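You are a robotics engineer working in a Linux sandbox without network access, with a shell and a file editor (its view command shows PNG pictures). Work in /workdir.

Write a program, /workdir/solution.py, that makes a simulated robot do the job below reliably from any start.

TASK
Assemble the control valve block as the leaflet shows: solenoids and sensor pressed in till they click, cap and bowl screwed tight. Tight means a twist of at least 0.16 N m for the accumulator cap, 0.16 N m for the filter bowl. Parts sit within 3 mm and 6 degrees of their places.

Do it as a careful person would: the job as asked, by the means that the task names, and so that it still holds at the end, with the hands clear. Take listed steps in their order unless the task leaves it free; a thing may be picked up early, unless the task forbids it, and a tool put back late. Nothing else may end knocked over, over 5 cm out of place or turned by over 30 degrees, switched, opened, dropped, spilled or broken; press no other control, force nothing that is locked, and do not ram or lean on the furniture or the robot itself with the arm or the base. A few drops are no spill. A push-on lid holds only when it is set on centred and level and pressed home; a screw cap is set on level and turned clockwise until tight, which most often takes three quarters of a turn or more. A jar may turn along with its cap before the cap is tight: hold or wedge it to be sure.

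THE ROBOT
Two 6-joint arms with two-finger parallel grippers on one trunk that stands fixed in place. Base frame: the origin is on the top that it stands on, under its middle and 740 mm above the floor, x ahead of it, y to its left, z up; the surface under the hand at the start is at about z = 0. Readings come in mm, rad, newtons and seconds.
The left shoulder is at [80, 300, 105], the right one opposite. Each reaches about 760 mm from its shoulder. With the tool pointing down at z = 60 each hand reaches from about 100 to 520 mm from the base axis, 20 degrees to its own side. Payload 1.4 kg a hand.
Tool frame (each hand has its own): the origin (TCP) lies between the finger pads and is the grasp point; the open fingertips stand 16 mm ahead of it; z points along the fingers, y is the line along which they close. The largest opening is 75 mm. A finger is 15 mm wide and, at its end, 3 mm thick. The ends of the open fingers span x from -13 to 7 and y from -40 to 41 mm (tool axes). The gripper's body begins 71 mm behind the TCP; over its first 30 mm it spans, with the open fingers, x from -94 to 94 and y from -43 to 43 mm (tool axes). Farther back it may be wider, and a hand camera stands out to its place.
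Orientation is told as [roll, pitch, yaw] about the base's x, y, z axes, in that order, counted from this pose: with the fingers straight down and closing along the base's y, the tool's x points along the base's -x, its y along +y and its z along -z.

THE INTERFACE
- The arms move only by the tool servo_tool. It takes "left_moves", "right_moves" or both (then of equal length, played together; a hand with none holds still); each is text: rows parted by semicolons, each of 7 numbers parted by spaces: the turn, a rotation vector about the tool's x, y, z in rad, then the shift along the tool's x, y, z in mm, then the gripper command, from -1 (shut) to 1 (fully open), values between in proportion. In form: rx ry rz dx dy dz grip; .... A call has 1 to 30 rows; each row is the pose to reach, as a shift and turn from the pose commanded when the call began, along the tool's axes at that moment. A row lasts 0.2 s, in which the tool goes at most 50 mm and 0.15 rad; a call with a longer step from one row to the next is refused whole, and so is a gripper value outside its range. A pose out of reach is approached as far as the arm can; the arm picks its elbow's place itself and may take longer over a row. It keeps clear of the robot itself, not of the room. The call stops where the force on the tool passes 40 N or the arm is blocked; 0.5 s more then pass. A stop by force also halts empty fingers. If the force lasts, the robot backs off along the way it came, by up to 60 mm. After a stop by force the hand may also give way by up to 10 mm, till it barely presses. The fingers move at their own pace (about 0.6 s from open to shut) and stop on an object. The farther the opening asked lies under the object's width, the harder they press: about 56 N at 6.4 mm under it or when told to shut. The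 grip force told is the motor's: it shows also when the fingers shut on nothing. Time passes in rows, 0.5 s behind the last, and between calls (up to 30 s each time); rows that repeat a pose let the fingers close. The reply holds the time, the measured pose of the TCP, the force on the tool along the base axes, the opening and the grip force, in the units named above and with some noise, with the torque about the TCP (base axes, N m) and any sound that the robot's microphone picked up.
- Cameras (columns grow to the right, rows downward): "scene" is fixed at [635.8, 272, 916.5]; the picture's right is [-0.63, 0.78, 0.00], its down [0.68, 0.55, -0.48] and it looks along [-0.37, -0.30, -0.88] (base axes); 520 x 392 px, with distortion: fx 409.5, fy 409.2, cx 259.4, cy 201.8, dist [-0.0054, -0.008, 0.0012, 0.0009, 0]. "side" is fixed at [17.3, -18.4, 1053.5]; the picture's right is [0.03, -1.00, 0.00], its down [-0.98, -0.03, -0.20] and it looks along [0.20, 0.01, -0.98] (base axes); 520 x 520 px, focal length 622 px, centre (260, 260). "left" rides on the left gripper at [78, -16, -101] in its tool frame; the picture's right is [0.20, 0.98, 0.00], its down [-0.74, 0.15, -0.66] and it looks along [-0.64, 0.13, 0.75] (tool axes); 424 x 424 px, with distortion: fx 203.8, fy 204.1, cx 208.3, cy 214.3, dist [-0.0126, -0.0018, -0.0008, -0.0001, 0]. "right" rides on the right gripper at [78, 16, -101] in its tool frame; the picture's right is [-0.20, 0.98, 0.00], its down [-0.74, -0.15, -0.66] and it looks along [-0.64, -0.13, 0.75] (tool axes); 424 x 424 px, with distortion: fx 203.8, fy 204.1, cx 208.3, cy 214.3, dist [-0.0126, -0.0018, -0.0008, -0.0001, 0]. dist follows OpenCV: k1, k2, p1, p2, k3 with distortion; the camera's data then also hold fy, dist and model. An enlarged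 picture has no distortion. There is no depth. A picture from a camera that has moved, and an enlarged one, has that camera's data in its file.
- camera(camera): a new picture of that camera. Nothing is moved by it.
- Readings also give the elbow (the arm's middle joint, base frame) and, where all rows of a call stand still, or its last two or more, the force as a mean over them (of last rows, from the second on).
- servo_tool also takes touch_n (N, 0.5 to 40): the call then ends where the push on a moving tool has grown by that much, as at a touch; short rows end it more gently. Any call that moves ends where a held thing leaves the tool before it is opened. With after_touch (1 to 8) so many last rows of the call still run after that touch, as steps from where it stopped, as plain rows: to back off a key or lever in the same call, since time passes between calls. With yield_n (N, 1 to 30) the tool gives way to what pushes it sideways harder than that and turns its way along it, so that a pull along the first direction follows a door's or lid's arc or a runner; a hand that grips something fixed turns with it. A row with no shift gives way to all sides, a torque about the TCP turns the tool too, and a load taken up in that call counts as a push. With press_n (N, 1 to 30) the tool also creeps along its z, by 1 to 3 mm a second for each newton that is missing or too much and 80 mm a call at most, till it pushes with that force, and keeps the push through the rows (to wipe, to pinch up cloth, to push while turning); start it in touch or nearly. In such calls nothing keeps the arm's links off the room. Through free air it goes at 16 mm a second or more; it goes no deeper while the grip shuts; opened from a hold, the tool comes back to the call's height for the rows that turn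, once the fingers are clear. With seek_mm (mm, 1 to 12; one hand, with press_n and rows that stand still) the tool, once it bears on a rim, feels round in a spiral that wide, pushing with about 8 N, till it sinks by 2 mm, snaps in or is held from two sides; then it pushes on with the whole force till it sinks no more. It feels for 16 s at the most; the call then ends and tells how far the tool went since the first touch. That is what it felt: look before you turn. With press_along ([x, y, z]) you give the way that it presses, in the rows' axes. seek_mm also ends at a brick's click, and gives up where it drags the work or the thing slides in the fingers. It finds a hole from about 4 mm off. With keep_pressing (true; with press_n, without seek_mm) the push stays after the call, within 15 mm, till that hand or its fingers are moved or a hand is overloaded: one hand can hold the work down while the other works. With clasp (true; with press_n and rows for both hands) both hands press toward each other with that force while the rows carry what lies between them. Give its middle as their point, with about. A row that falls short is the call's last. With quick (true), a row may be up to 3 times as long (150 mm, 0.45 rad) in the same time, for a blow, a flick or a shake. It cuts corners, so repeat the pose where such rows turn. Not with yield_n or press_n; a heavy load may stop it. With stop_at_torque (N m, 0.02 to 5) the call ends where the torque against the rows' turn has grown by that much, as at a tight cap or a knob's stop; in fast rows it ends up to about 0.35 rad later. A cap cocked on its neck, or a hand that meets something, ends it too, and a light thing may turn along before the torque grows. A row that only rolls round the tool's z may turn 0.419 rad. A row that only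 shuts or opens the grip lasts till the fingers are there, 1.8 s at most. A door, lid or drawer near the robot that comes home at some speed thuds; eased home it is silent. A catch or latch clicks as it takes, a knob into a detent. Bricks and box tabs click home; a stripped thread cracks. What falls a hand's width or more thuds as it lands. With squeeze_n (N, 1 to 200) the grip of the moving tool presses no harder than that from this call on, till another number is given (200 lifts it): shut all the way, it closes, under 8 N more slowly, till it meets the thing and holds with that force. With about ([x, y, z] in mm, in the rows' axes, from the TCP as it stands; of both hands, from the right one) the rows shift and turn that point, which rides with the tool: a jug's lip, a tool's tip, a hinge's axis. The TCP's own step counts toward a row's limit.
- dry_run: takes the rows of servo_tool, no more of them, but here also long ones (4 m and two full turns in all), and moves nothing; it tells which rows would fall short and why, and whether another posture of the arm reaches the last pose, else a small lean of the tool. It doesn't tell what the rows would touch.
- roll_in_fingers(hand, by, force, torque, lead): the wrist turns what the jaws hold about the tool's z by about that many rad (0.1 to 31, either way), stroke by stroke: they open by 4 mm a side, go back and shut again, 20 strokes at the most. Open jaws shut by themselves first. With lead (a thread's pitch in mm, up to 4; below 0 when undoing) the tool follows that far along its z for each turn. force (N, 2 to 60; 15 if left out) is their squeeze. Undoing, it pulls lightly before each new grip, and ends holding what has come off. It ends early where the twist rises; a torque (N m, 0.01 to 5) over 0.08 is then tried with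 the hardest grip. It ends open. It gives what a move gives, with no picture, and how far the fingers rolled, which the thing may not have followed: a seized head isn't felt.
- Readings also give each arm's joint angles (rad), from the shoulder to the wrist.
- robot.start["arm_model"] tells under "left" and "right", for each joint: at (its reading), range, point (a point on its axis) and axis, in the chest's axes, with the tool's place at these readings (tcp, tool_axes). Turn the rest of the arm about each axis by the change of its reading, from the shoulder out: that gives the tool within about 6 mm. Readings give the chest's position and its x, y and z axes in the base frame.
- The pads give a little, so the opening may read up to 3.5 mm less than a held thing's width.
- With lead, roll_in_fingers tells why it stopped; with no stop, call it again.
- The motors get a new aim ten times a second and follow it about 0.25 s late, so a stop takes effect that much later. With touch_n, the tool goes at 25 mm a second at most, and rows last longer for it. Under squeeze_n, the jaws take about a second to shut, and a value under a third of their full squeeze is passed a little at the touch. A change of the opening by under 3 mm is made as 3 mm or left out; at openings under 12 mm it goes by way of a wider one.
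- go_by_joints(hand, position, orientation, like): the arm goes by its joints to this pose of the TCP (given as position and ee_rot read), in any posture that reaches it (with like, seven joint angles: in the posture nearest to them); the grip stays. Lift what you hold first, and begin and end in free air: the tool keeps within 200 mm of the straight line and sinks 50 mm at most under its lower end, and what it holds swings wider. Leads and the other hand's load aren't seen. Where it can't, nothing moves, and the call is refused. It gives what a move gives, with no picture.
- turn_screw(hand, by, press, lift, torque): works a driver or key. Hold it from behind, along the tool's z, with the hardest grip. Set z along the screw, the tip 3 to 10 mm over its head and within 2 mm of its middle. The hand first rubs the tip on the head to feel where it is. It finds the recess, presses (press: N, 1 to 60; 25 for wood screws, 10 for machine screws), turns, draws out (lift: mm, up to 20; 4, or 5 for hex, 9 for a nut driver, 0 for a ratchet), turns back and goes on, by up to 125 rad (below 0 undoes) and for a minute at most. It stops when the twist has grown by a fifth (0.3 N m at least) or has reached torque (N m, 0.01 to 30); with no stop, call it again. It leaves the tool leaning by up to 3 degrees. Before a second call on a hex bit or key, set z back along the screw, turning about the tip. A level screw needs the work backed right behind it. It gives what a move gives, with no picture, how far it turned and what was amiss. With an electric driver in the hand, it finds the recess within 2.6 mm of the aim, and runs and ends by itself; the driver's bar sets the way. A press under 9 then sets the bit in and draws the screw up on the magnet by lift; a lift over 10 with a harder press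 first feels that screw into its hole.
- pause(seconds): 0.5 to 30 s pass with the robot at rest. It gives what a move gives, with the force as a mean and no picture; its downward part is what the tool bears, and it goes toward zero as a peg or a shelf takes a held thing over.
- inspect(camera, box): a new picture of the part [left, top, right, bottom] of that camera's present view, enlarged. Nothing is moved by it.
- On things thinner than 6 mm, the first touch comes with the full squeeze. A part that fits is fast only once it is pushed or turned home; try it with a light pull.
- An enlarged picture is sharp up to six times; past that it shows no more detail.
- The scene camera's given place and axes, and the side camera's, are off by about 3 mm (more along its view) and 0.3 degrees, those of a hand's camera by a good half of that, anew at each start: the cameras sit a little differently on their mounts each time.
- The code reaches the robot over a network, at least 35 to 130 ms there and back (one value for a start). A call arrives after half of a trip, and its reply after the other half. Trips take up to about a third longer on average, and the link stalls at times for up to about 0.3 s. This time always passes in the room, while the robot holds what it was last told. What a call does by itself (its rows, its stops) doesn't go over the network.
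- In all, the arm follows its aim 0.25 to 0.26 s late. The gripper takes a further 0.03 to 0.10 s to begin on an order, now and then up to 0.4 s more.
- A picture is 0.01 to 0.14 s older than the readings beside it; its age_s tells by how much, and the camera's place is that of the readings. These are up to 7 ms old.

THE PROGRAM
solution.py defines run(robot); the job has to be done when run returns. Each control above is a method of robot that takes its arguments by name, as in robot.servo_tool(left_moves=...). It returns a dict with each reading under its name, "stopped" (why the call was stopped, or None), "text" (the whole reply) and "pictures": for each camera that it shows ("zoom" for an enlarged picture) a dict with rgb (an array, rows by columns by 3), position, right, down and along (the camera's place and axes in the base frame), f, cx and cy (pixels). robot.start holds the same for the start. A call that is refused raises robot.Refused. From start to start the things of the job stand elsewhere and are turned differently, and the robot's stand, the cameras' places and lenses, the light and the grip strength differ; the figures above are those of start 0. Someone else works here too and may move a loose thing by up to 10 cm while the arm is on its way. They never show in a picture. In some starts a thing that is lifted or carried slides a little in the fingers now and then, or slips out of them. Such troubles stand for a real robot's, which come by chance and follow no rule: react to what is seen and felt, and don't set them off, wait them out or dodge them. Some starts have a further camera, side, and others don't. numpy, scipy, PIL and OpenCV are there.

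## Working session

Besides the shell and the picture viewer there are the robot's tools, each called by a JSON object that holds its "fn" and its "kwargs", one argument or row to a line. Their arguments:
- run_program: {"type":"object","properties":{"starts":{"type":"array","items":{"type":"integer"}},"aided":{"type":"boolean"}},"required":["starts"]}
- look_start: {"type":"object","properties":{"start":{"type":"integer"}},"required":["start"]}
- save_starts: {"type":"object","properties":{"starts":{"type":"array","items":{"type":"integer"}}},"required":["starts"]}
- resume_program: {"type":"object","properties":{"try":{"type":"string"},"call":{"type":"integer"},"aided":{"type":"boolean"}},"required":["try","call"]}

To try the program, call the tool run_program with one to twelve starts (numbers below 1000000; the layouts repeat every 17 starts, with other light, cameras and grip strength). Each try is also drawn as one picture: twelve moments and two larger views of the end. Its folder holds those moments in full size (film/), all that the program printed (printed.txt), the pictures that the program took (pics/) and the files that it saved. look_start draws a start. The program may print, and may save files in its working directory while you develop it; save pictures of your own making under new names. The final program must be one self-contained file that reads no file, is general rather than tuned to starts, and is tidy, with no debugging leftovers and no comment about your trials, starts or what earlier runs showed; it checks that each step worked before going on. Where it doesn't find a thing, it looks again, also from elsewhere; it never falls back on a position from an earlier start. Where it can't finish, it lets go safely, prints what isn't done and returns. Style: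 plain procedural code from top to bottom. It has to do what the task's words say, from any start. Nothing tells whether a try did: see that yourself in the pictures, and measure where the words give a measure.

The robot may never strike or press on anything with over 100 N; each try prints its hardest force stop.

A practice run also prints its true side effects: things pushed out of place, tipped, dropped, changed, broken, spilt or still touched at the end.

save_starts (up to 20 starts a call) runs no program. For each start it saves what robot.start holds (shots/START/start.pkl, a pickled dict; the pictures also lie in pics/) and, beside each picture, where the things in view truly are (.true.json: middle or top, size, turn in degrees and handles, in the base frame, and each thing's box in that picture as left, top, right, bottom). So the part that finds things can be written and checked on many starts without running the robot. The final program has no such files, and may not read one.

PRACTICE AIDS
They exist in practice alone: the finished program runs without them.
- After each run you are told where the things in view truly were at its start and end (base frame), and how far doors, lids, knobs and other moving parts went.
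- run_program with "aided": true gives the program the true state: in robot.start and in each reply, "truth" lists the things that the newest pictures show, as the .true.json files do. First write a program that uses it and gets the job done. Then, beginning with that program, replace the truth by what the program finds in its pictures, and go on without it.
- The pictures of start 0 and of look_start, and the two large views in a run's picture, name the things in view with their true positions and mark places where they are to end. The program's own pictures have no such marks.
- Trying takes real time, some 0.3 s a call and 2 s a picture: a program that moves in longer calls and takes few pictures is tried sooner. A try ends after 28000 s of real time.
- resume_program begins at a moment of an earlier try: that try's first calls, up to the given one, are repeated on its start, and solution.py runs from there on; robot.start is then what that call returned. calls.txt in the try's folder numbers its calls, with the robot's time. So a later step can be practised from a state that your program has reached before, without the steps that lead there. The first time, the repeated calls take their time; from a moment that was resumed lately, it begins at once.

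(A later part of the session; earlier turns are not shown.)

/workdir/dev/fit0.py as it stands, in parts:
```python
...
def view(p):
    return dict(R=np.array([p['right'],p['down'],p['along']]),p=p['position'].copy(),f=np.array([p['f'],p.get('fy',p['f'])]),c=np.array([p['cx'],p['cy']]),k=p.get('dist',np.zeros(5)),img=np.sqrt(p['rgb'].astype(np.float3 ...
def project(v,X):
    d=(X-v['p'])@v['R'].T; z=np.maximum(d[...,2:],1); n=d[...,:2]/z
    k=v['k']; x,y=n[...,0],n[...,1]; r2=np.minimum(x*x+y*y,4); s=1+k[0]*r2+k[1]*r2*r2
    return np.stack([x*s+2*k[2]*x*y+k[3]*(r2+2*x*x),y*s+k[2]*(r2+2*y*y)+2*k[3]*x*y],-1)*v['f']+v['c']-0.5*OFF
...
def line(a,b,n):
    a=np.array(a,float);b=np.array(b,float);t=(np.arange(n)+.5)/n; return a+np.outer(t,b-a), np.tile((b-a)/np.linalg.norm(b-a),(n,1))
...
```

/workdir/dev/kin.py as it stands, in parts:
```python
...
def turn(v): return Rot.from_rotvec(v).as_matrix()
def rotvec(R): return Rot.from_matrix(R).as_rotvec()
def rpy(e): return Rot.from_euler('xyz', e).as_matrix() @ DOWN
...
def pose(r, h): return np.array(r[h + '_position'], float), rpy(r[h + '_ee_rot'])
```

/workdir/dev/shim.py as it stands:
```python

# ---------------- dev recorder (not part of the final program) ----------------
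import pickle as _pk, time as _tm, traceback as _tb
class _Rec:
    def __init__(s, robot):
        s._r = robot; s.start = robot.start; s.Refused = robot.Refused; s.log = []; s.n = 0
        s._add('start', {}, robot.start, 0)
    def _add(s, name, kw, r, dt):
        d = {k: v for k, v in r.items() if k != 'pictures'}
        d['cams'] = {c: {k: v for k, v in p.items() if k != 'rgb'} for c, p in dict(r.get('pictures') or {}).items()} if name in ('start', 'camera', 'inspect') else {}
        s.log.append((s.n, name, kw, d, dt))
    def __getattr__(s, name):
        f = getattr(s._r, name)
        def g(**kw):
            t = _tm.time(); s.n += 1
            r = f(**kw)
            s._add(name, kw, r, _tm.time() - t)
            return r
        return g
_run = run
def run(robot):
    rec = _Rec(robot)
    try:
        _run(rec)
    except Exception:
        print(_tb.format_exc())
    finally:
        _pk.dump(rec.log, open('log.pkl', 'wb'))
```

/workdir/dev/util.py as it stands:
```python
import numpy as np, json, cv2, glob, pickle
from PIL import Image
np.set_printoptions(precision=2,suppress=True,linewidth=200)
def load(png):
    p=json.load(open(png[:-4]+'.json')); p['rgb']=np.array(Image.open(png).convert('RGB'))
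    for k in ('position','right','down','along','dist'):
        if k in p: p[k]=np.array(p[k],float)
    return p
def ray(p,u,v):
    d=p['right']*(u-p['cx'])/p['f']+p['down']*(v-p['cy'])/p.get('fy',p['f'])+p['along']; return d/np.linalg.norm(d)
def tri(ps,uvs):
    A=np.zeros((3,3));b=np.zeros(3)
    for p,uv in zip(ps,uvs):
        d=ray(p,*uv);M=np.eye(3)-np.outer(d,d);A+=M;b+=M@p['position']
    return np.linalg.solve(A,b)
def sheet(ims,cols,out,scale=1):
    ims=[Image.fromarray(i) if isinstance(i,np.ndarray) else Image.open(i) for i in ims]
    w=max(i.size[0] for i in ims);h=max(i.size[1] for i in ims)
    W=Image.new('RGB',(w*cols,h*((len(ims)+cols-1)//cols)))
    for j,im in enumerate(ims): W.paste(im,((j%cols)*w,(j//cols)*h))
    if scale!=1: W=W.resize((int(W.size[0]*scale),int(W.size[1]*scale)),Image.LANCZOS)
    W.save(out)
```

View /tmp/a.png

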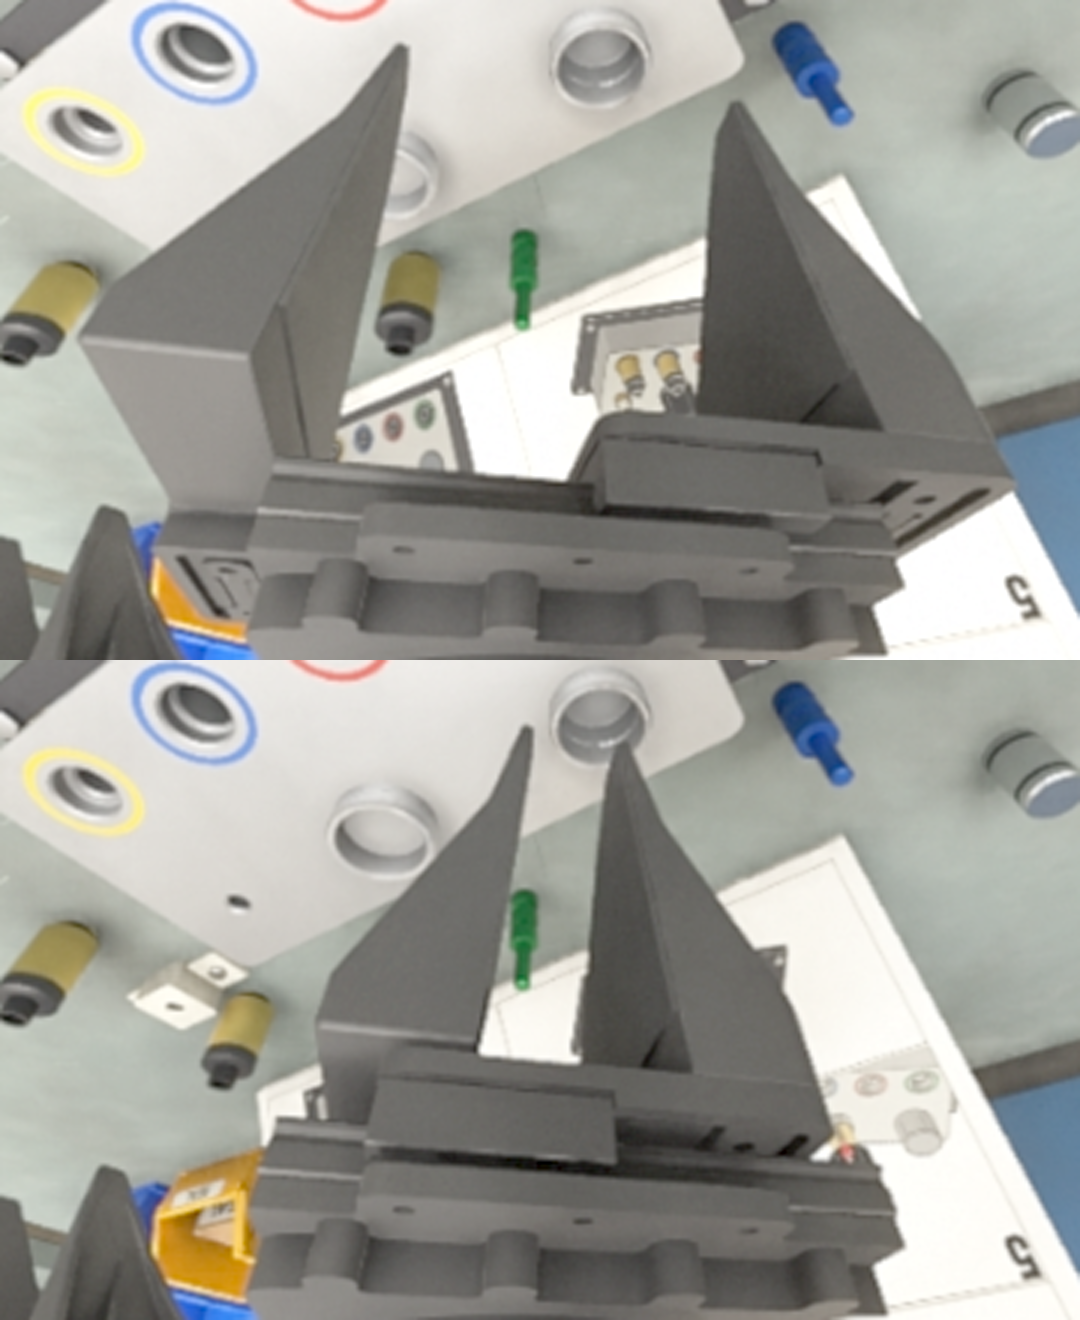

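```bash
cd /workdir/dev; python3 - <<'EOF'
from util import *
from kin import *
fl=sorted(glob.glob('../runs/008_start17/pics/*left.png'))[-6:]
p=load(fl[5]); p['right']=np.array([0.2039, 0.979, 0]);p['down']=np.array([-0.7376, 0.1536, -0.6575]);p['along']=np.array([-0.6437, 0.1341, 0.7535])
for n,s,a,b in [('tip',-1,(402,47),(527,67)),('outer',-1,(82,340),(318,362)),('inner',-1,(248,355),(478,388)),('kink',-1,(340,117),(490,140)),('k2',-1,(110,297),(333,313)),
  ('tip',1,(738,103),(625,85)),('padfar',1,(716,135),(606,110)),('pad top',1,(845,385),(668,368)),('outer',1,(1015,485),(833,482)),('inner',1,(880,432),(692,412)),('k2',1,(922,325),(757,305)),('kink',1,(790,183),(665,165)),('carr',1,(822,452),(615,435))]:
    ps=[dict(p,position=np.array([77.4,-15.8-s*w/2,-100.8])) for w in (74.6,19)]
    print(n,s,tri(ps,[(20+(u+.5)/3-.5,160+(v+.5)/3-.5) for u,v in (a,b)]))
EOF
cat > e4.py <<'EOF'
C = {}
def cmd(robot, h, path, grip=1, **kw):
    p0, R0 = C[h]
    txt = '; '.join(' '.join('%.5f' % v for v in [*rotvec(R0.T @ R), *(R0.T @ (p - p0)), grip]) for p, R in path)
    r = robot.servo_tool(**{h + '_moves': txt}, **kw)
    C[h] = path[-1]
    return r
def lin(h, p, R, step=40, astep=.13, hold=0):
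    p0, R0 = C[h]; w = rotvec(R0.T @ R)
    n = max(1, int(np.ceil(max(np.linalg.norm(p - p0) / step, np.linalg.norm(w) / astep))))
    return [(p0 + (p - p0) * (i + 1) / n, R0 @ turn(w * (i + 1) / n)) for i in range(n)] + [(p, R)] * hold
def proj(p, X):
    d = np.array(X, float) - p['position']; z = d @ p['along']
    return np.array([p['cx'] + p['f'] * (d @ p['right']) / z, p['cy'] + p['f'] * (d @ p['down']) / z]), z
def zoom(robot, cam, X, size, pic=None):
    p = pic or robot.start['pictures'][cam]
    (u, v), z = proj(p, X); H, W = p['rgb'].shape[:2]
    s = size / 2 * p['f'] / z
    w, h = s * W / H, s
    u = min(max(u, w), W - w); v = min(max(v, h), H - h)
    r = robot.inspect(camera=cam, box=[int(u - w), int(v - h), int(u + w), int(v + h)])
def run(robot):
    h = 'left'
    p = np.array([330., 200, 135]); e = [0, 0, -.5]
    r = robot.go_by_joints(hand=h, position=p.tolist(), orientation=e); C[h] = (p, rpy(e))
    cmd(robot, h, lin(h, np.array([420., 200, 200]), rpy([0, -.6, 0])))
    cam = robot.start['pictures']['side']['position']
    P = np.array([560., 300, 330]); d = cam - P; d /= np.linalg.norm(d)
    z = np.array([1., 0, 0]); z -= d * (z @ d); z /= np.linalg.norm(z)
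    cmd(robot, h, lin(h, P, np.c_[np.cross(-d, z) * 0 - d, np.cross(z, -d), z]))
    for g in (1, -1):
        r = cmd(robot, h, [C[h]], grip=g); print(r['left_position'], r['left_ee_rot'], r['stopped'])
        zoom(robot, 'side', P - 60 * z, 230)
    r = cmd(robot, h, lin(h, P, np.c_[np.cross(d, z), d, z]), grip=-1); print(r['left_position'], r['left_ee_rot'], r['stopped'])
    zoom(robot, 'side', P - 110 * z, 320)
    zoom(robot, 'side', P - 25 * z, 120)
EOF
cat kin.py e4.py shim.py > ../solution.py
```

```text
tip -1 [ 2.55  0.27 17.65]
outer -1 [  1.57 -23.03 -58.52]
inner -1 [  5.35  -2.48 -61.05]
kink -1 [ 2.65 -5.53 -9.97]
k2 -1 [  2.13 -23.02 -51.98]
tip 1 [ 2.45  4.38 18.42]
padfar 1 [-4.73  1.3  15.77]
pad top 1 [  2.18   5.41 -53.55]
outer 1 [  2.31  26.23 -66.89]
inner 1 [  3.28   7.47 -60.74]
k2 1 [  7.88  18.83 -44.83]
kink 1 [-0.   11.84 -5.3 ]
carr 1 [  5.3   -4.06 -65.64]
```

{"fn": "run_program", "kwargs": {
  "starts": [1],
  "aided": true
}}

```text
start 1: the program ran to its end; ended at 11 s after 10 calls; force stops 0; side effects: none; picture: runs/009_start1/film.png
truly, at the start (base frame, mm): green valve spool middle [392.0, 228.0, 28.0], turned 86.0 degrees; red valve spool middle [260.0, 275.0, 32.0], turned -90.0 degrees; blue valve spool middle [181.0, -50.0, 28.0], turned 37.0 degrees; yellow valve spool middle [260.0, 235.0, 32.0], turned -90.0 degrees; accumulator piston middle [440.0, -107.0, 17.0], turned -96.0 degrees; filter cartridge middle [477.0, 26.0, 23.0], turned 7.0 degrees; shift solenoid middle [131.0, -43.0, 27.0], turned 178.0 degrees; shift solenoid middle [186.0, 6.0, 27.0], turned -8.0 degrees; shift solenoid middle [300.0, -247.0, 27.0], turned 148.0 degrees; shift solenoid middle [431.0, -25.0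, 27.0], turned 94.0 degrees; accumulator cap middle [154.0, 283.0, 14.0], turned 144.0 degrees; filter bowl middle [126.0, 19.0, 26.0], turned 81.0 degrees; pressure sensor middle [167.0, -238.0, 22.0], turned 153.0 degrees; small seal box middle [635.0, -470.0, 24.0], turned -92.0 degrees; small seal bin middle [653.0, -470.0, 38.0], turned -91.0 degrees; leaflet middle [639.0, 20.0, 133.0], turned -99.0 degrees
truly, at the end (base frame, mm): green valve spool middle [392.0, 228.0, 28.0], turned 86.0 degrees; red valve spool middle [260.0, 275.0, 32.0], turned -90.0 degrees; blue valve spool middle [181.0, -50.0, 28.0], turned 37.0 degrees; yellow valve spool middle [260.0, 235.0, 32.0], turned -90.0 degrees; accumulator piston middle [440.0, -107.0, 17.0], turned -96.0 degrees; filter cartridge middle [477.0, 26.0, 23.0], turned 7.0 degrees; shift solenoid middle [131.0, -43.0, 27.0], turned 178.0 degrees; shift solenoid middle [186.0, 6.0, 27.0], turned -8.0 degrees; shift solenoid middle [300.0, -247.0, 27.0], turned 148.0 degrees; shift solenoid middle [431.0, -25.0, 27.0], turned 94.0 degrees; accumulator cap middle [154.0, 283.0, 14.0], turned 144.0 degrees; filter bowl middle [126.0, 19.0, 26.0], turned 81.0 degrees; pressure sensor middle [167.0, -238.0, 22.0], turned 153.0 degrees; small seal box middle [635.0, -470.0, 24.0], turned -92.0 degrees; small seal bin middle [653.0, -470.0, 38.0], turned -91.0 degrees; leaflet middle [639.0, 20.0, 133.0], turned -99.0 degrees
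[559.5, 299.3, 329.2] [2.627, -1.024, -2.691] None
[559.8, 299.8, 328.3] [2.623, -1.028, -2.689] None
[559.2, 300.0, 329.0] [2.058, 0.255, -1.571] None
```

```bash
cd /workdir/dev; python3 - <<'EOF'
from util import *
from kin import *
from fit0 import view,project
L=pickle.load(open('../runs/009_start1/log.pkl','rb'))
fs=sorted(glob.glob('../runs/009_start1/pics/*zoom.png')); i=0; ims=[]
for n,name,kw,d,dt in L:
    if name=='servo_tool': last=d
    if name=='inspect':
        v=view(load(fs[i])); p,R=pose(last,'left')
        S=[2,2,2,5][i]; a,b=np.meshgrid(np.arange(640)/S-320/S,np.arange(640)/S-[240,240,280,95][i])
        e=R[:,1] if i<2 else R[:,0]; i+=1
        P=p+a[...,None]*e+b[...,None]*R[:,2]
        u=project(v,P).astype(np.float32); im=cv2.remap(v['rgb'],u[...,0],u[...,1],cv2.INTER_CUBIC); im=(255*(im/255.)**.6).astype(np.uint8)
        for k in range(-300,300,20):
            c=(255,0,0) if k==0 else (0,160,255) if k%100==0 else None
            x=int(k*S+320); y=int((k+[240,240,280,95][i-1])*S)
            cv2.line(im,(x,0),(x,639 if c else 8),c or (255,255,0),1); cv2.line(im,(0,y),(639 if c else 8,y),c or (255,255,0),1)
        ims.append(im)
sheet(ims,2,'/tmp/a.png')
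EOF
```

```text
(no output)
```

View /tmp/a.png

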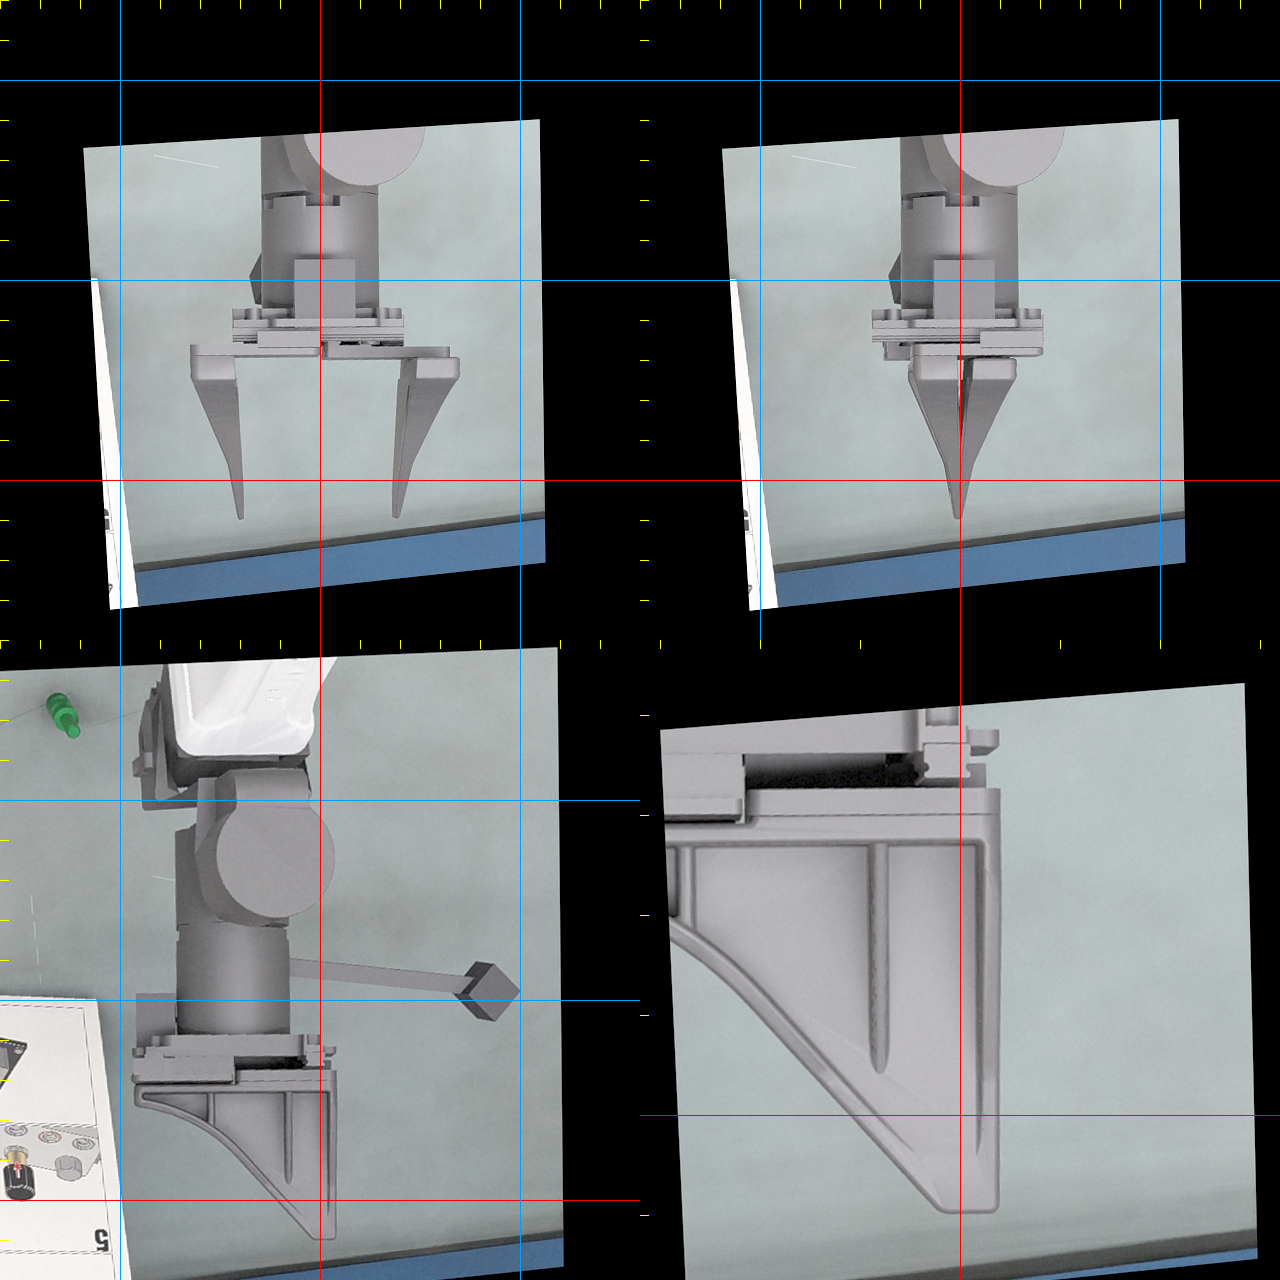

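```bash
mkdir -p /workdir/src && cd /workdir/src && cat > a_base.py <<'EOF'
"""Assemble the control valve block as its leaflet shows.

Lengths are mm and angles rad. A pose is a 4 x 4 matrix in the base frame. The hand cameras
find everything; the block is also their target for calibrating the arms.
"""
from functools import lru_cache
from types import SimpleNamespace

import cv2
import numpy as np
from scipy.spatial.transform import Rotation

HANDS = ('left', 'right')
SIDE = {'left': 1.0, 'right': -1.0}
UP = np.array([0.0, 0.0, 1.0])


# ---------------------------------------------------------------- the things

def spool_profile(r, colour):
    groove = 0.6 * r
    outline = [(0, 0), (r - 1, 0), (r, 1), (r, 10), (groove, 10), (groove, 14), (r, 14), (r, 21), (groove, 21),
               (groove, 25), (r, 25), (r, 32), (4, 32), (4, 55), (3, 56), (0, 56)]
    return [(a, z, colour) for a, z in outline]


# Every part is a turned shape: (radius, height, colour of the face that starts there), from foot to top.
PROFILES = {
    'piston': [(0, 0, 'steel'), (10.5, 0, 'steel'), (12, 1.5, 'steel'), (12, 5, 'dark'), (12, 8, 'steel'),
               (12, 26, 'dark'), (12, 29, 'steel'), (12, 32.5, 'steel'), (10.5, 34, 'steel'), (0, 34, 'steel')],
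    'cap': [(0, 0, 'slate'), (19.5, 0, 'slate'), (19.5, 26, 'slate'), (17.5, 28, 'slate'), (0, 28, 'slate')],
    'cartridge': [(0, 0, 'dark'), (13, 0, 'dark'), (14, 1, 'dark'), (14, 3, 'dark'), (13.4, 3, 'orange'),
                  (13.4, 42, 'dark'), (14, 42, 'dark'), (14, 44, 'dark'), (13, 45, 'dark'), (0, 45, 'dark')],
    'bowl': [(0, 0, 'dark'), (22.5, 0, 'dark'), (22.5, 50, 'dark'), (20.5, 52, 'dark'), (0, 52, 'dark')],
    'sensor': [(0, 0, 'brass'), (3.3, 0, 'brass'), (4, 0.7, 'brass'), (4, 12, 'brass'), (10.5, 12, 'brass'),
               (10.5, 20, 'brass'), (9, 20, 'white'), (9, 35.5, 'white'), (8.5, 36, 'white'), (6, 36, 'white'),
               (6, 44, 'white'), (0, 44, 'white')],
    'green': spool_profile(7, 'green'),
    'red': spool_profile(5, 'red'),
    'blue': spool_profile(8, 'blue'),
    'yellow': spool_profile(6, 'yellow'),
    'solenoid': [(0, 0, 'olive'), (9.3, 0, 'olive'), (10, 0.7, 'olive'), (10, 6, 'olive'), (14, 6, 'olive'),
                 (14, 35.5, 'dark'), (14, 42.3, 'dark'), (12.4, 44, 'dark'), (7, 44, 'dark'), (7, 53, 'dark'),
                 (0, 53, 'dark')],
}
RADIUS = {kind: max(v[0] for v in profile) for kind, profile in PROFILES.items()}
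HEIGHT = {kind: profile[-1][1] for kind, profile in PROFILES.items()}

# The block's own frame lies on its top face; x points from the row of bores to the row of necks.
BLOCK_TOP = 60.0
BLOCK_FACE = (-55.0, 60.7, -111.8, 111.8)
BLOCK_PLATE = (-70.0, 70.0, -136.0, 136.0)
PLATE_TOP = 18.0
BORES = {'green': (-31.0, 81.0), 'red': (-31.0, 27.0), 'blue': (-31.0, -27.0), 'yellow': (-31.0, -81.0)}
ACCUMULATOR, FILTER, SENSOR_PORT = (31.0, 75.0), (31.0, -8.0), (31.0, -82.0)
NECK_TOP = 10.0
RING_TINT = {'green': (-1.0, -0.4, -0.9), 'red': (0.0, -1.0, -1.0), 'blue': (-1.0, -0.7, 0.0),
             'yellow': (0.1, -0.1, -1.0)}

S = SimpleNamespace()       # all that is known about this start; filled by run()


class Trouble(Exception):
    """A step did not work."""


# ---------------------------------------------------------------- geometry

def unit(v):
    return v / (np.linalg.norm(v, axis=-1, keepdims=True) + 1e-12)


def turn(vector):
    return cv2.Rodrigues(np.asarray(vector, float))[0]


def turn_vector(R):
    return Rotation.from_matrix(R).as_rotvec()


def about_x(a):
    return np.array([[1, 0, 0], [0, np.cos(a), -np.sin(a)], [0, np.sin(a), np.cos(a)]])


def about_y(a):
    return np.array([[np.cos(a), 0, np.sin(a)], [0, 1, 0], [-np.sin(a), 0, np.cos(a)]])


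def about_z(a):
    return np.array([[np.cos(a), -np.sin(a), 0], [np.sin(a), np.cos(a), 0], [0, 0, 1]])


def pose(position=(0, 0, 0), R=np.eye(3)):
    T = np.eye(4)
    T[:3, :3], T[:3, 3] = R, position
    return T


def inverse(T):
    return pose(-T[:3, :3].T @ T[:3, 3], T[:3, :3].T)


def carry(T, points):
    return np.asarray(points, float) @ T[:3, :3].T + T[:3, 3]


def nudged(T, step):
    """T shifted by step[:3] and turned by step[3:] about its own origin, both in base axes."""
    return pose(T[:3, 3] + step[:3], turn(step[3:]) @ T[:3, :3])


def difference(T, origin):
    """The step that nudges origin to T."""
    return np.r_[T[:3, 3] - origin[:3, 3], turn_vector(T[:3, :3] @ origin[:3, :3].T)]


def raised(T, height):
    return pose(T[:3, 3] + height * UP, T[:3, :3])


def turned_about(T, point, vector):
    R = turn(vector)
    return pose(point + R @ (T[:3, 3] - point), R @ T[:3, :3])


def swing(a, b):
    """The shortest turn from direction a to direction b, as a vector."""
    axis = np.cross(a, b)
    if np.linalg.norm(axis) < 1e-9:
        axis = np.cross(a, [0.6, 0.8, 0.0])
    return unit(axis) * np.arccos(np.clip(a @ b, -1, 1))


def circle(centre, radius, count):
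    """Points on a level circle and its anticlockwise tangents."""
    a = np.arange(count) * 2 * np.pi / count
    out = np.c_[np.cos(a), np.sin(a), 0 * a]
    return np.asarray(centre, float) + radius * out, np.cross(UP, out)


def segment(start, end, count):
    start, end = np.array(start, float), np.array(end, float)
    return start + np.outer((np.arange(count) + 0.5) / count, end - start), np.tile(unit(end - start), (count, 1))


# ---------------------------------------------------------------- the arms

DOWN = np.diag([-1.0, 1.0, -1.0])
MIRROR = np.diag([1.0, -1.0, 1.0, 1.0])
ARM_BASE = np.array([60.0, 300.0, 105.0])       # of the left arm; the right one is its mirror image
UPPER_ARM, FOREARM, WRIST, HAND = 264.0, np.array([-60.0, 0.0, 245.0]), 74.0, np.array([44.0, 0.0, 166.3])
JOINT_LOW = np.array([-2.5, -1.45, 0.55, -1.47, 0.3, -1.97])
JOINT_HIGH = np.array([2.5, 1.95, 2.95, 1.47, 2.85, 1.97])
TIP = np.array([1.0, 0.0, 15.0])                # between the fingertips, in the tool frame


def arm_base(hand):
    return ARM_BASE * [1, SIDE[hand], 1]


def tool_pose(hand, q):
    R = about_z(-q[0])
    p = ARM_BASE + R @ [20.0, 0, 0]
    for angle, link in zip(q[1:4], (UPPER_ARM * UP, FOREARM, WRIST * UP)):
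        R = R @ about_y(angle)
        p = p + R @ link
    R = R @ about_x(-q[4]) @ about_y(q[5]) @ about_x(np.pi / 2)
    T = pose(p + R @ HAND, R)
    return T if hand == 'left' else MIRROR @ T @ MIRROR


def joint_angles(hand, T):
    """The six joint angles for a tool pose; out of reach, the elbow comes out straight."""
    T = T if hand == 'left' else MIRROR @ T @ MIRROR
    wrist = T[:3, 3] - T[:3, :3] @ HAND - ARM_BASE
    q1 = -np.arctan2(wrist[1], wrist[0])
    R = about_z(q1) @ T[:3, :3]
    q5 = np.arccos(np.clip(-R[1, 2], -1, 1))
    pitch = np.arctan2(R[0, 2], R[2, 2]) % (2 * np.pi)
    out, up = np.hypot(*wrist[:2]) - 20 - WRIST * np.sin(pitch), wrist[2] - WRIST * np.cos(pitch)
    fore = np.linalg.norm(FOREARM)
    bend = np.arccos(np.clip((out ** 2 + up ** 2 - UPPER_ARM ** 2 - fore ** 2) / (2 * UPPER_ARM * fore), -1, 1))
    q2 = np.arctan2(out, up) - np.arctan2(fore * np.sin(bend), UPPER_ARM + fore * np.cos(bend))
    q3 = bend + np.arctan2(-FOREARM[0], FOREARM[2])
    roll = about_x(q5) @ about_y(-pitch) @ R @ about_x(-np.pi / 2)
    return np.array([q1, q2, q3, pitch - q2 - q3, q5, np.arctan2(roll[0, 2], roll[0, 0])])


# The estimate holds the block's x, y and yaw, then for each arm: six joint offsets, the sag of
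# three joints under the arm's weight, six backlashes, and the shift and turn of the camera's mount.
ARM_TERMS = {'left': slice(3, 24), 'right': slice(24, 45)}
ARM_GUESS = np.r_[np.zeros(9), np.full(6, 0.002), np.zeros(6)]
ARM_SPREAD = np.r_[0.012, 0.015, 0.015, 0.03, 0.03, 0.06, np.full(3, 0.008), np.full(6, 0.001),
                   np.full(3, 1.6), np.full(3, 0.003)]
JOINT_SCATTER = np.array([0.0012, 0.0008, 0.001, 0.003, 0.002, 0.002])
PLAY = 0.002


def joint_errors(hand, q, estimate, play):
    terms = estimate[ARM_TERMS[hand]]
    wrist = 0.4 * np.sin(q[1] + q[2] + q[3])
    forearm = np.sin(q[1] + q[2] - 0.24) + wrist
    levers = np.array([0.5 * (forearm + 1.3 * np.sin(q[1])), forearm, 2 * wrist])
    return terms[:6] + np.r_[0, terms[6:9] * levers, 0, 0] - terms[9:15] * play


def true_pose(hand, read, estimate, play):
    q = joint_angles(hand, read)
    return tool_pose(hand, q + joint_errors(hand, q, estimate, play))


def motor_angles(hand, T):
    """What the joints must read for the tool to be truly at T."""
    q = joint_angles(hand, T)
    return q - joint_errors(hand, q, S.estimate, 0.0)


def reach_margin(hand, T):
    q = motor_angles(hand, T)
    return min((q - JOINT_LOW).min(), (JOINT_HIGH - q).min())


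def block_pose(estimate=None):
    x, y, yaw = (S.estimate if estimate is None else estimate)[:3]
    return pose((x, y, BLOCK_TOP), about_z(yaw))


def hand_pose(hand):
    arm = S.arms[hand]
    return true_pose(hand, arm.read, S.estimate, arm.play)


def take_readings(reply):
    for hand, arm in S.arms.items():
        read = pose(reply[hand + '_position'], Rotation.from_euler('xyz', reply[hand + '_ee_rot']).as_matrix() @ DOWN)
        if arm.read is not None:
            moved = joint_angles(hand, read) - joint_angles(hand, arm.read)
            arm.play = np.clip(arm.play + moved / PLAY, -1, 1)
        arm.read = read
        arm.width = reply[hand + '_grip_width']
        arm.force = np.array(reply[hand + '_contact_force'])
        arm.torque = np.array(reply[hand + '_wrist_torque'])
    return reply


def stance(hand, tip, yaw, lean):
    """The tool pose with the fingertips at a point, yawed from the arm's own direction and leaning outward."""
    out = np.asarray(tip, float) - arm_base(hand)
    R = about_z(np.arctan2(out[1], out[0]) + yaw) @ about_y(-lean) @ DOWN
    return pose(tip - R @ TIP, R)


def within_reach(hand, T):
    """T, leant outward about the fingertips no more than the joints need."""
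    tip = carry(T, TIP)
    axis = unit(np.cross(tip - arm_base(hand), UP))
    for lean in np.arange(0, 1.0, 0.02):
        leant = turned_about(T, tip, lean * axis)
        if reach_margin(hand, leant) >= 0:
            return leant
    return None
EOF
cat > b_pics.py <<'EOF'


# ---------------------------------------------------------------- pictures

# A finger's corners in the tool frame; y counts outward from its pad.
FINGER = np.array([(7, 0, 17), (7, 3.5, 17), (-5, 0, 17), (-5, 3.5, 17), (7, 7.5, -6), (-25, 7.5, -6), (-25, 0, -6),
                   (8, 27, -52), (8, 2, -52), (-66, 2, -52), (-66, 27, -52), (8, 27, -68), (8, 2, -68)], float)
PALM = np.array([(x, y, z) for x in (-94, 8) for y in (-44, 44) for z in (-60, -140)], float)


def project(view, points):
    """Pixel positions of points in the base frame."""
    local = (points - view.pose[:3, 3]) @ view.pose[:3, :3]
    depth = np.maximum(local[..., 2], 1.0)
    x, y = local[..., 0] / depth, local[..., 1] / depth
    k1, k2, p1, p2 = view.dist[:4]
    r2 = np.minimum(x * x + y * y, 4.0)
    scale = 1 + k1 * r2 + k2 * r2 * r2
    return np.stack([(x * scale + 2 * p1 * x * y + p2 * (r2 + 2 * x * x)) * view.focal[0] + view.centre[0],
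                     (y * scale + 2 * p2 * x * y + p1 * (r2 + 2 * y * y)) * view.focal[1] + view.centre[1]], -1)


def pixels_at(image, uv):
    """The nearest pixels; beyond the picture, its border."""
    column = np.clip(np.rint(uv[..., 0]), 0, image.shape[1] - 1).astype(np.intp)
    row = np.clip(np.rint(uv[..., 1]), 0, image.shape[0] - 1).astype(np.intp)
    return image[row, column]


def cover(mask, view, points, margin):
    """Clear the mask where the hull of these points shows."""
    hull = cv2.convexHull(np.clip(np.rint(project(view, points)), -9000, 9000).astype(np.int32))
    cv2.fillConvexPoly(mask, hull, 0)
    cv2.polylines(mask, [hull], True, 0, max(1, int(2 * margin)))


def camera_pose(view, estimate):
    mount = estimate[ARM_TERMS[view.hand]][15:]
    return true_pose(view.hand, view.read, estimate, view.play) @ nudged(view.mount, mount)


def make_view(hand, picture):
    """A hand camera's picture with its calibrated pose and the mask of what the gripper leaves free."""
    arm = S.arms[hand]
    axes = Rotation.from_matrix(np.c_[picture['right'], picture['down'], picture['along']]).as_matrix()
    view = SimpleNamespace(
        hand=hand, read=arm.read, play=arm.play, mount=inverse(arm.read) @ pose(picture['position'], axes),
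        focal=np.array([picture['f'], picture.get('fy', picture['f'])]),
        centre=np.array([picture['cx'], picture['cy']]) - 0.5, dist=picture.get('dist', np.zeros(5)),
        rgb=picture['rgb'].astype(np.float32), maps=None)
    view.free = np.zeros(view.rgb.shape[:2], np.uint8)
    view.free[3:-3, 3:-3] = 1
    view.pose = nudged(view.mount, S.estimate[ARM_TERMS[hand]][15:])
    margin = view.focal[0] / 100
    for side in (1, -1):
        finger = (FINGER + [0, arm.width / 2, 0]) * [1, side, 1]
        cover(view.free, view, finger[:7], margin)
        cover(view.free, view, finger[4:], margin)
    cover(view.free, view, np.r_[PALM, PALM * [1, 1.6, 1] - [0, 0, 8]], margin)
    view.pose = camera_pose(view, S.estimate)
    return view


def snap(hand, point=None, span=None):
    """A picture from a hand's camera: the whole one, or one enlarged to span so many mm about a point."""
    arm = S.arms[hand]
    if point is None:
        arm.view = make_view(hand, S.robot.camera(camera=hand)['pictures'][hand])
        return arm.view
    whole = SimpleNamespace(**vars(arm.view))
    whole.read, whole.play = arm.read, arm.play
    whole.pose = camera_pose(whole, S.estimate)
    size = whole.free.shape[0]
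    half = np.clip(span / 2 * whole.focal[0] / ((point - whole.pose[:3, 3]) @ whole.pose[:3, 2]), 36, size / 2 - 1)
    middle = np.clip(project(whole, point), half, size - half)
    box = [int(v) for v in (*(middle - half), *(middle + half))]
    return make_view(hand, S.robot.inspect(camera=hand, box=box)['pictures']['zoom'])


def find_edges(view, points, tangents, tints, reach):
    """For each outline point: its pixel, its normal, how far along that the picture's edge lies, and if it has one."""
    uv = project(view, points)
    along = unit(project(view, points + 0.1 * tangents) - uv)
    normal = np.c_[along[:, 1], -along[:, 0]]
    steps = np.arange(-np.ceil(reach) - 1.5, np.ceil(reach) + 1.6, 0.5)
    line = uv[:, None] + steps[:, None] * normal[:, None]
    colours = sum(cv2.remap(view.rgb, (line + k * along[:, None]).astype(np.float32), None, cv2.INTER_CUBIC)
                  for k in (-1, 0, 1)) / 3
    rise = (colours[:, 3:] - colours[:, :-3]) / (colours.mean((1, 2))[:, None, None] + 40)
    steps = (steps[3:] + steps[:-3]) / 2
    strength = np.where(tints.any(1)[:, None], np.einsum('nsc,nc->ns', rise, unit(tints)), np.linalg.norm(rise, axis=2))
    peak = (strength[:, 1:-1] >= strength[:, :-2]) & (strength[:, 1:-1] > strength[:, 2:]) & (strength[:, 1:-1] > 0.06)
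    merit = peak * np.sqrt(np.abs(strength[:, 1:-1])) * np.exp(-(steps[1:-1] / reach) ** 2)
    rows, best = np.arange(len(uv)), merit.argmax(1) + 1
    before, top, after = strength[rows, best - 1], strength[rows, best], strength[rows, best + 1]
    found = merit.max(1) > 0
    offset = steps[best] + 0.25 * (before - after) / np.minimum(before - 2 * top + after, -1e-6)
    return uv, normal, np.where(found, offset, 0.0), found


def fit_outline(views, outline, start, spread, reaches, prior=None):
    """Move a thing's pose until its outline lies on the pictures' edges.

    outline(eye) gives points, tangents and tints in the thing's own frame for a camera at eye. spread is the
    covariance of the pose about prior. Gives the pose, its information and the share of the outline that matched.
    """
    T, prior, stiffness = start, start if prior is None else prior, np.linalg.inv(spread)
    result = SimpleNamespace(pose=T, information=np.zeros((6, 6)), share=0.0, matched=0)
    for reach in reaches:
        slopes, offsets, shown = [], [], 0
        for view, mask in views:
            points, tangents, tints = outline(carry(inverse(T), view.pose[:3, 3]))
            points, tangents = carry(T, points), tangents @ T[:3, :3].T
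            seen = pixels_at(mask, project(view, points)) > 0
            if seen.any():
                points = points[seen]
                uv, normal, offset, found = find_edges(view, points, tangents[seen], tints[seen], reach)
                slope = np.stack([((project(view, points + 0.01 * e) - uv) * normal).sum(1) for e in np.eye(3)], 1) * 100
                slopes.append(np.c_[slope, np.cross(points - T[:3, 3], slope)][found])
                offsets.append(offset[found])
                shown += seen.sum()
        if shown < 8:
            return result
        slope, offset = np.vstack(slopes), np.concatenate(offsets)
        step, miss, pull = np.zeros(6), offset, stiffness @ difference(prior, T)
        for scale in (0.6 * reach, 0.35 * reach, 0.2 * reach, 0.2 * reach):
            weight = 1 / (1 + (miss / scale) ** 2) ** 2 / (0.5 * reach) ** 2
            information = slope.T @ (slope * weight[:, None])
            step = np.linalg.solve(information + stiffness, slope.T @ (weight * offset) + pull)
            miss = offset - slope @ step
        T = nudged(T, step)
        matched = int((np.abs(miss) < 0.45 * reach).sum())
        result = SimpleNamespace(pose=T, information=information, share=matched / shown, matched=matched)
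    return result


def spread_of(shift, angle):
    return np.diag(np.r_[np.broadcast_to(shift, 3), np.broadcast_to(angle, 3)] ** 2)


def part_hull(kind, T):
    return carry(T, np.vstack([circle((0, 0, z), r, 12)[0] for r, z, _ in PROFILES[kind] if r]))


def clear_mask(view, skip=None, others=()):
    """What the gripper and the known parts leave free to be seen."""
    mask = view.free.copy()
    for part in [p for p in S.parts if p is not skip and p.pose is not None] + list(others):
        if (part.pose[:3, 3] - view.pose[:3, 3]) @ view.pose[:3, 2] > 40:
            cover(mask, view, part_hull(part.kind, part.pose), view.focal[0] / 100)
    return mask


# ---------------------------------------------------------------- the block

@lru_cache(None)
def block_edges():
    dark, plain = np.full(3, -1.0), np.zeros(3)
    x0, x1, y0, y1 = BLOCK_FACE
    edges = []
    for colour, (x, y) in BORES.items():
        tint = np.array(RING_TINT[colour])
        edges += [(*circle((x, y, 0), 17.4, 48), -tint), (*circle((x, y, 0), 14.5, 48), tint)]
    edges += [(*circle((*SENSOR_PORT, 0), 5.1, 16), plain),
              (*circle((*ACCUMULATOR, NECK_TOP), 13.0, 24), plain), (*circle((*FILTER, NECK_TOP), 15.1, 24), plain)]
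    edges += [(*segment((x, y0 + 8, 0), (x, y1 - 8, 0), 70), plain) for x in (x0, x1)]
    edges += [(*segment((x0 + 8, y, 0), (x1 - 8, y, 0), 36), plain) for y in (y0, y1)]
    return (np.vstack([e[0] for e in edges]), np.vstack([e[1] for e in edges]),
            np.vstack([np.tile(e[2], (len(e[0]), 1)) for e in edges]))


def search_rings(view, xs, ys, yaws):
    """The block pose among those given that best lays the four coloured rings on the picture, and its merit."""
    r, g, b = np.moveaxis(np.log(view.rgb + 25), 2, 0)
    hues = {'green': g - (r + b) / 2, 'red': r - (g + b) / 2, 'blue': b - (r + g) / 2, 'yellow': (r + g) / 2 - b}
    grid = np.stack(np.meshgrid(xs, ys, [BLOCK_TOP], indexing='ij'), -1).reshape(-1, 1, 3)
    merits = np.zeros((len(yaws), len(grid)))
    for colour, centre in BORES.items():
        hue = cv2.GaussianBlur(hues[colour], (0, 0), 0.7)
        ridge = np.minimum(cv2.morphologyEx(hue, cv2.MORPH_TOPHAT, np.ones((11, 11))), 0.35) / 0.35 * view.free
        ridge = cv2.GaussianBlur(cv2.dilate(ridge, np.ones((3, 3))), (0, 0), 1.0) * view.free
        ring = circle((*centre, 0), 16, 14)[0]
        for merit, yaw in zip(merits, yaws):
            merit += pixels_at(ridge, project(view, grid + ring @ about_z(yaw).T)).mean(1) ** 2 / 4
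    k, i = np.unravel_index(merits.argmax(), merits.shape)
    return pose(grid[i, 0], about_z(yaws[k])), merits[k, i]


def seen_block(view, estimate):
    """Where the block would show in a view, by another estimate than the one that the view's pose rests on."""
    return view.pose @ inverse(camera_pose(view, estimate)) @ block_pose(estimate)


def block_slopes(view, estimate):
    """How the seen block pose changes with each term of the estimate."""
    here, slopes = seen_block(view, estimate), np.zeros((6, len(estimate)))
    for i in [0, 1, 2, *range(len(estimate))[ARM_TERMS[view.hand]]]:
        slopes[:, i] = difference(seen_block(view, estimate + 1e-5 * np.eye(len(estimate))[i]), here) / 1e-5
    return slopes


def sight_block(view, others=()):
    """Fit the block in a view, learn from it, and correct the view's pose. Tells whether it was seen well."""
    view.pose = camera_pose(view, S.estimate)
    expected, slopes = block_pose(), block_slopes(view, S.estimate)
    joints = slopes[:, ARM_TERMS[view.hand]][:, :6] * JOINT_SCATTER
    scatter = joints @ joints.T + spread_of(0.1, 0.0007)
    spread = slopes @ S.covariance @ slopes.T + scatter
    doubt, start = np.sqrt(np.trace(spread[:2, :2])), expected
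    zoom = view.focal[0] / 204
    reaches = [3 * zoom, 2 * zoom, 1.3 * zoom, 1.5, 1.2]
    if doubt > 3:
        near = np.arange(-1, 1.01, 1 / 14) * min(3.5 * doubt, 42)
        start, merit = search_rings(view, S.estimate[0] + near, S.estimate[1] + near,
                                    S.estimate[2] + np.arange(-0.18, 0.19, 0.03))
        if merit < 0.25:
            return False
        reaches = [6, 6, 4] + reaches
    fit = fit_outline([(view, clear_mask(view, others=others))], lambda eye: block_edges(), start, 2 * spread,
                      reaches, expected)
    if fit.matched < (200 if doubt > 3 else 60) or fit.share < 0.5:
        return False
    noise = np.linalg.inv(fit.information + 1e-3 * np.linalg.inv(spread)) + scatter
    estimate = S.estimate
    for _ in range(3 if doubt > 3 else 1):
        slopes = block_slopes(view, estimate)
        gain = S.covariance @ slopes.T @ np.linalg.inv(slopes @ S.covariance @ slopes.T + noise)
        surprise = difference(fit.pose, seen_block(view, estimate)) + slopes @ (estimate - S.estimate)
        estimate = S.estimate + gain @ surprise
    S.estimate, S.covariance = estimate, S.covariance - gain @ slopes @ S.covariance
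    view.pose = block_pose() @ inverse(fit.pose) @ view.pose
    return True
EOF
cat > c_move.py <<'EOF'


# ---------------------------------------------------------------- moving

def grip_value(width):
    return float(np.clip(width / 37.5 - 1, -1, 1))


def send(hand, aims, **options):
    """Command tool poses, as the motors read them, one row each."""
    arm = S.arms[hand]
    rows = []
    for aim in aims:
        step = inverse(arm.aim) @ aim
        rows.append(' '.join('%.5f' % v for v in (*turn_vector(step[:3, :3]), *step[:3, 3], grip_value(arm.grip))))
    reply = take_readings(S.robot.servo_tool(**{hand + '_moves': '; '.join(rows)}, **options))
    astray = np.linalg.norm(arm.read[:3, 3] - aims[-1][:3, 3]) > 12
    arm.aim = arm.read if reply['stopped'] or astray or 'press_n' in options else aims[-1]
    return reply


def paced(start, poses, speed):
    """Rows through these poses at so many mm a row, starting and ending gently."""
    poses = [start] + list(poses)
    steps = [difference(b, a) for a, b in zip(poses, poses[1:])]
    lengths = [max(np.linalg.norm(s[:3]) / speed, np.linalg.norm(s[3:]) / min(0.14, speed / 100), 1e-6) for s in steps]
    ends = np.cumsum(lengths)
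    count = int(np.ceil(ends[-1])) + (ends[-1] > 1.5)
    pace = np.ones(count)
    pace[[0, -1]] = 0.5
    rows = []
    for place in np.cumsum(pace) / pace.sum() * ends[-1]:
        i = min(np.searchsorted(ends, place), len(steps) - 1)
        rows.append(nudged(poses[i], steps[i] * (1 - (ends[i] - place) / lengths[i])))
    return rows


def follow(hand, poses, speed=40.0, **options):
    """Take the tool through these true poses."""
    rows = paced(S.arms[hand].aim, [tool_pose(hand, motor_angles(hand, T)) for T in poses], speed)
    for first in range(0, len(rows), 30):
        reply = send(hand, rows[first:first + 30], **options)
        if reply['stopped']:
            break
    return reply


def arc(hand, start, end):
    """Poses from start to end, swinging about the arm's base and leaning as the joints need."""
    base = arm_base(hand)
    ends = []
    for T in (start, end):
        out = carry(T, TIP) - base
        heading = np.arctan2(out[1], out[0])
        ends.append((np.array([np.hypot(*out[:2]), heading, out[2]]), about_z(-heading) @ T[:3, :3]))
    (a, Ra), (b, Rb) = ends
    yaws = [np.arctan2(-R[0, 1], R[1, 1]) for R in (Ra, Rb)]
    rest = turn_vector(about_z(-yaws[1]) @ Rb @ (about_z(-yaws[0]) @ Ra).T)
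    count = int(max(np.linalg.norm(difference(end, start)[:3]) / 12, abs(yaws[1] - yaws[0]) / 0.1,
                    np.linalg.norm(rest) / 0.1)) + 1
    poses = []
    for share in np.arange(1, count) / count:
        radius, heading, height = a + share * (b - a)
        R = about_z(heading + yaws[0] + share * (yaws[1] - yaws[0])) @ turn(share * rest) @ about_z(-yaws[0]) @ Ra
        tip = base + [radius * np.cos(heading), radius * np.sin(heading), height]
        poses.append(within_reach(hand, pose(tip - R @ TIP, R)))
    return poses + [end]


def begin(robot):
    vars(S).clear()
    S.robot, S.parts = robot, []
    S.arms = {hand: SimpleNamespace(read=None, play=np.zeros(6), grip=75.0, view=None) for hand in HANDS}
    S.estimate = np.r_[0.0, 0.0, 0.0, ARM_GUESS, ARM_GUESS]
    S.covariance = np.diag(np.r_[15.0, 15.0, 0.06, ARM_SPREAD, ARM_SPREAD] ** 2)
    take_readings(robot.start)
    for hand, arm in S.arms.items():
        arm.aim = arm.read
        arm.view = make_view(hand, robot.start['pictures'][hand])
EOF
cd ../dev; cat > e5.py <<'EOF'

def look_pose(hand, X):
    base = arm_base(hand); out = np.r_[X[:2] - base[:2], 0]; d = np.linalg.norm(out)
    r = np.clip(d - 25, 175, 470)
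    tip = base * [1, 1, 0] + unit(out) * r + [0, 0, 135]
    tip[0] = min(tip[0], 460)
    return within_reach(hand, stance(hand, tip, 0, -0.1))
def goto(h, T):
    r = follow(h, arc(h, hand_pose(h), T))
    if r['stopped'] or 'short' in r['text']: print(h, T[:3, 3], r['text'][-600:])
def run(robot):
    begin(robot)
    red = [t for t in robot.start['truth'] if t['name'].startswith('red')][0]['centre']
    B = np.array([red[0] + 50, red[1] - 325.])
    S.estimate[:2] = B
    for h in HANDS:
        S.arms[h].grip = 0
        goto(h, within_reach(h, raised(hand_pose(h), 40)))
    for h in HANDS:
        base = arm_base(h)
        for k, a in enumerate([-1.25, -.75, -.25, .25, .75]):
            for d in ([170, 330, 480] if k % 2 else [480, 330, 170]):
                X = base[:2] + d * np.array([np.cos(a), SIDE[h] * np.sin(a)])
                if np.linalg.norm(X - B) > 520 or (d == 170 and k % 2): continue
                goto(h, look_pose(h, X)); snap(h)
        for yaw, lean in ((0, .37), (-.8, .37), (.8, .2), (0, .7)):
            out = B - base[:2]; X = base[:2] + unit(out) * min(np.linalg.norm(out), 450)
            goto(h, within_reach(h, stance(h, np.r_[X, 125], yaw, lean))); snap(h)
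        goto(h, stance(h, np.r_[250, 480 * SIDE[h], 150], 0, .3))
EOF
cat ../src/a_base.py ../src/b_pics.py ../src/c_move.py e5.py shim.py > ../solution.py
cat > fake.py <<'EOF'
"""Kinematic stand-in for the robot: checks that a program runs and keeps the row limits."""
import pickle,sys,json,numpy as np
sys.path.insert(0,'/workdir')
import solution as m
from scipy.spatial.transform import Rotation as Rot
class R:
    class Refused(Exception): pass
    def __init__(s,i):
        s.start=pickle.load(open(f'/workdir/shots/{i}/start.pkl','rb')); s.r=dict(s.start); s.start['truth']=json.load(open(f'/workdir/shots/{i}/pics/000_side.true.json'))['things']; s.rows=0; s.calls=0
    def servo_tool(s,**kw):
        for h in ('left','right'):
            if h+'_moves' in kw:
                rows=np.array([[float(x) for x in r.split()] for r in kw[h+'_moves'].split(';')]); assert len(rows)<=30
                T=m.pose(s.r[h+'_position'],Rot.from_euler('xyz',s.r[h+'_ee_rot']).as_matrix()@m.DOWN); P=T
                for r in rows:
                    N=T@m.pose(r[3:6],m.turn(r[:3])); d=m.difference(N,P); P=N
                    assert np.linalg.norm(d[:3])<=50 and np.linalg.norm(d[3:])<=.15,d
                s.r[h+'_position']=P[:3,3]; s.r[h+'_ee_rot']=Rot.from_matrix(P[:3,:3]@m.DOWN).as_euler('xyz'); s.rows+=len(rows); s.calls+=1
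        return s.r
    def camera(s,camera): return s.start
r=R(int(sys.argv[1])); m._run(r); print(r.rows,r.calls)
EOF
cd /tmp && time python3 /workdir/dev/fake.py 1
```

```text
262 35
real	0m1.580s
user	0m0.752s
sys	0m0.092s
```

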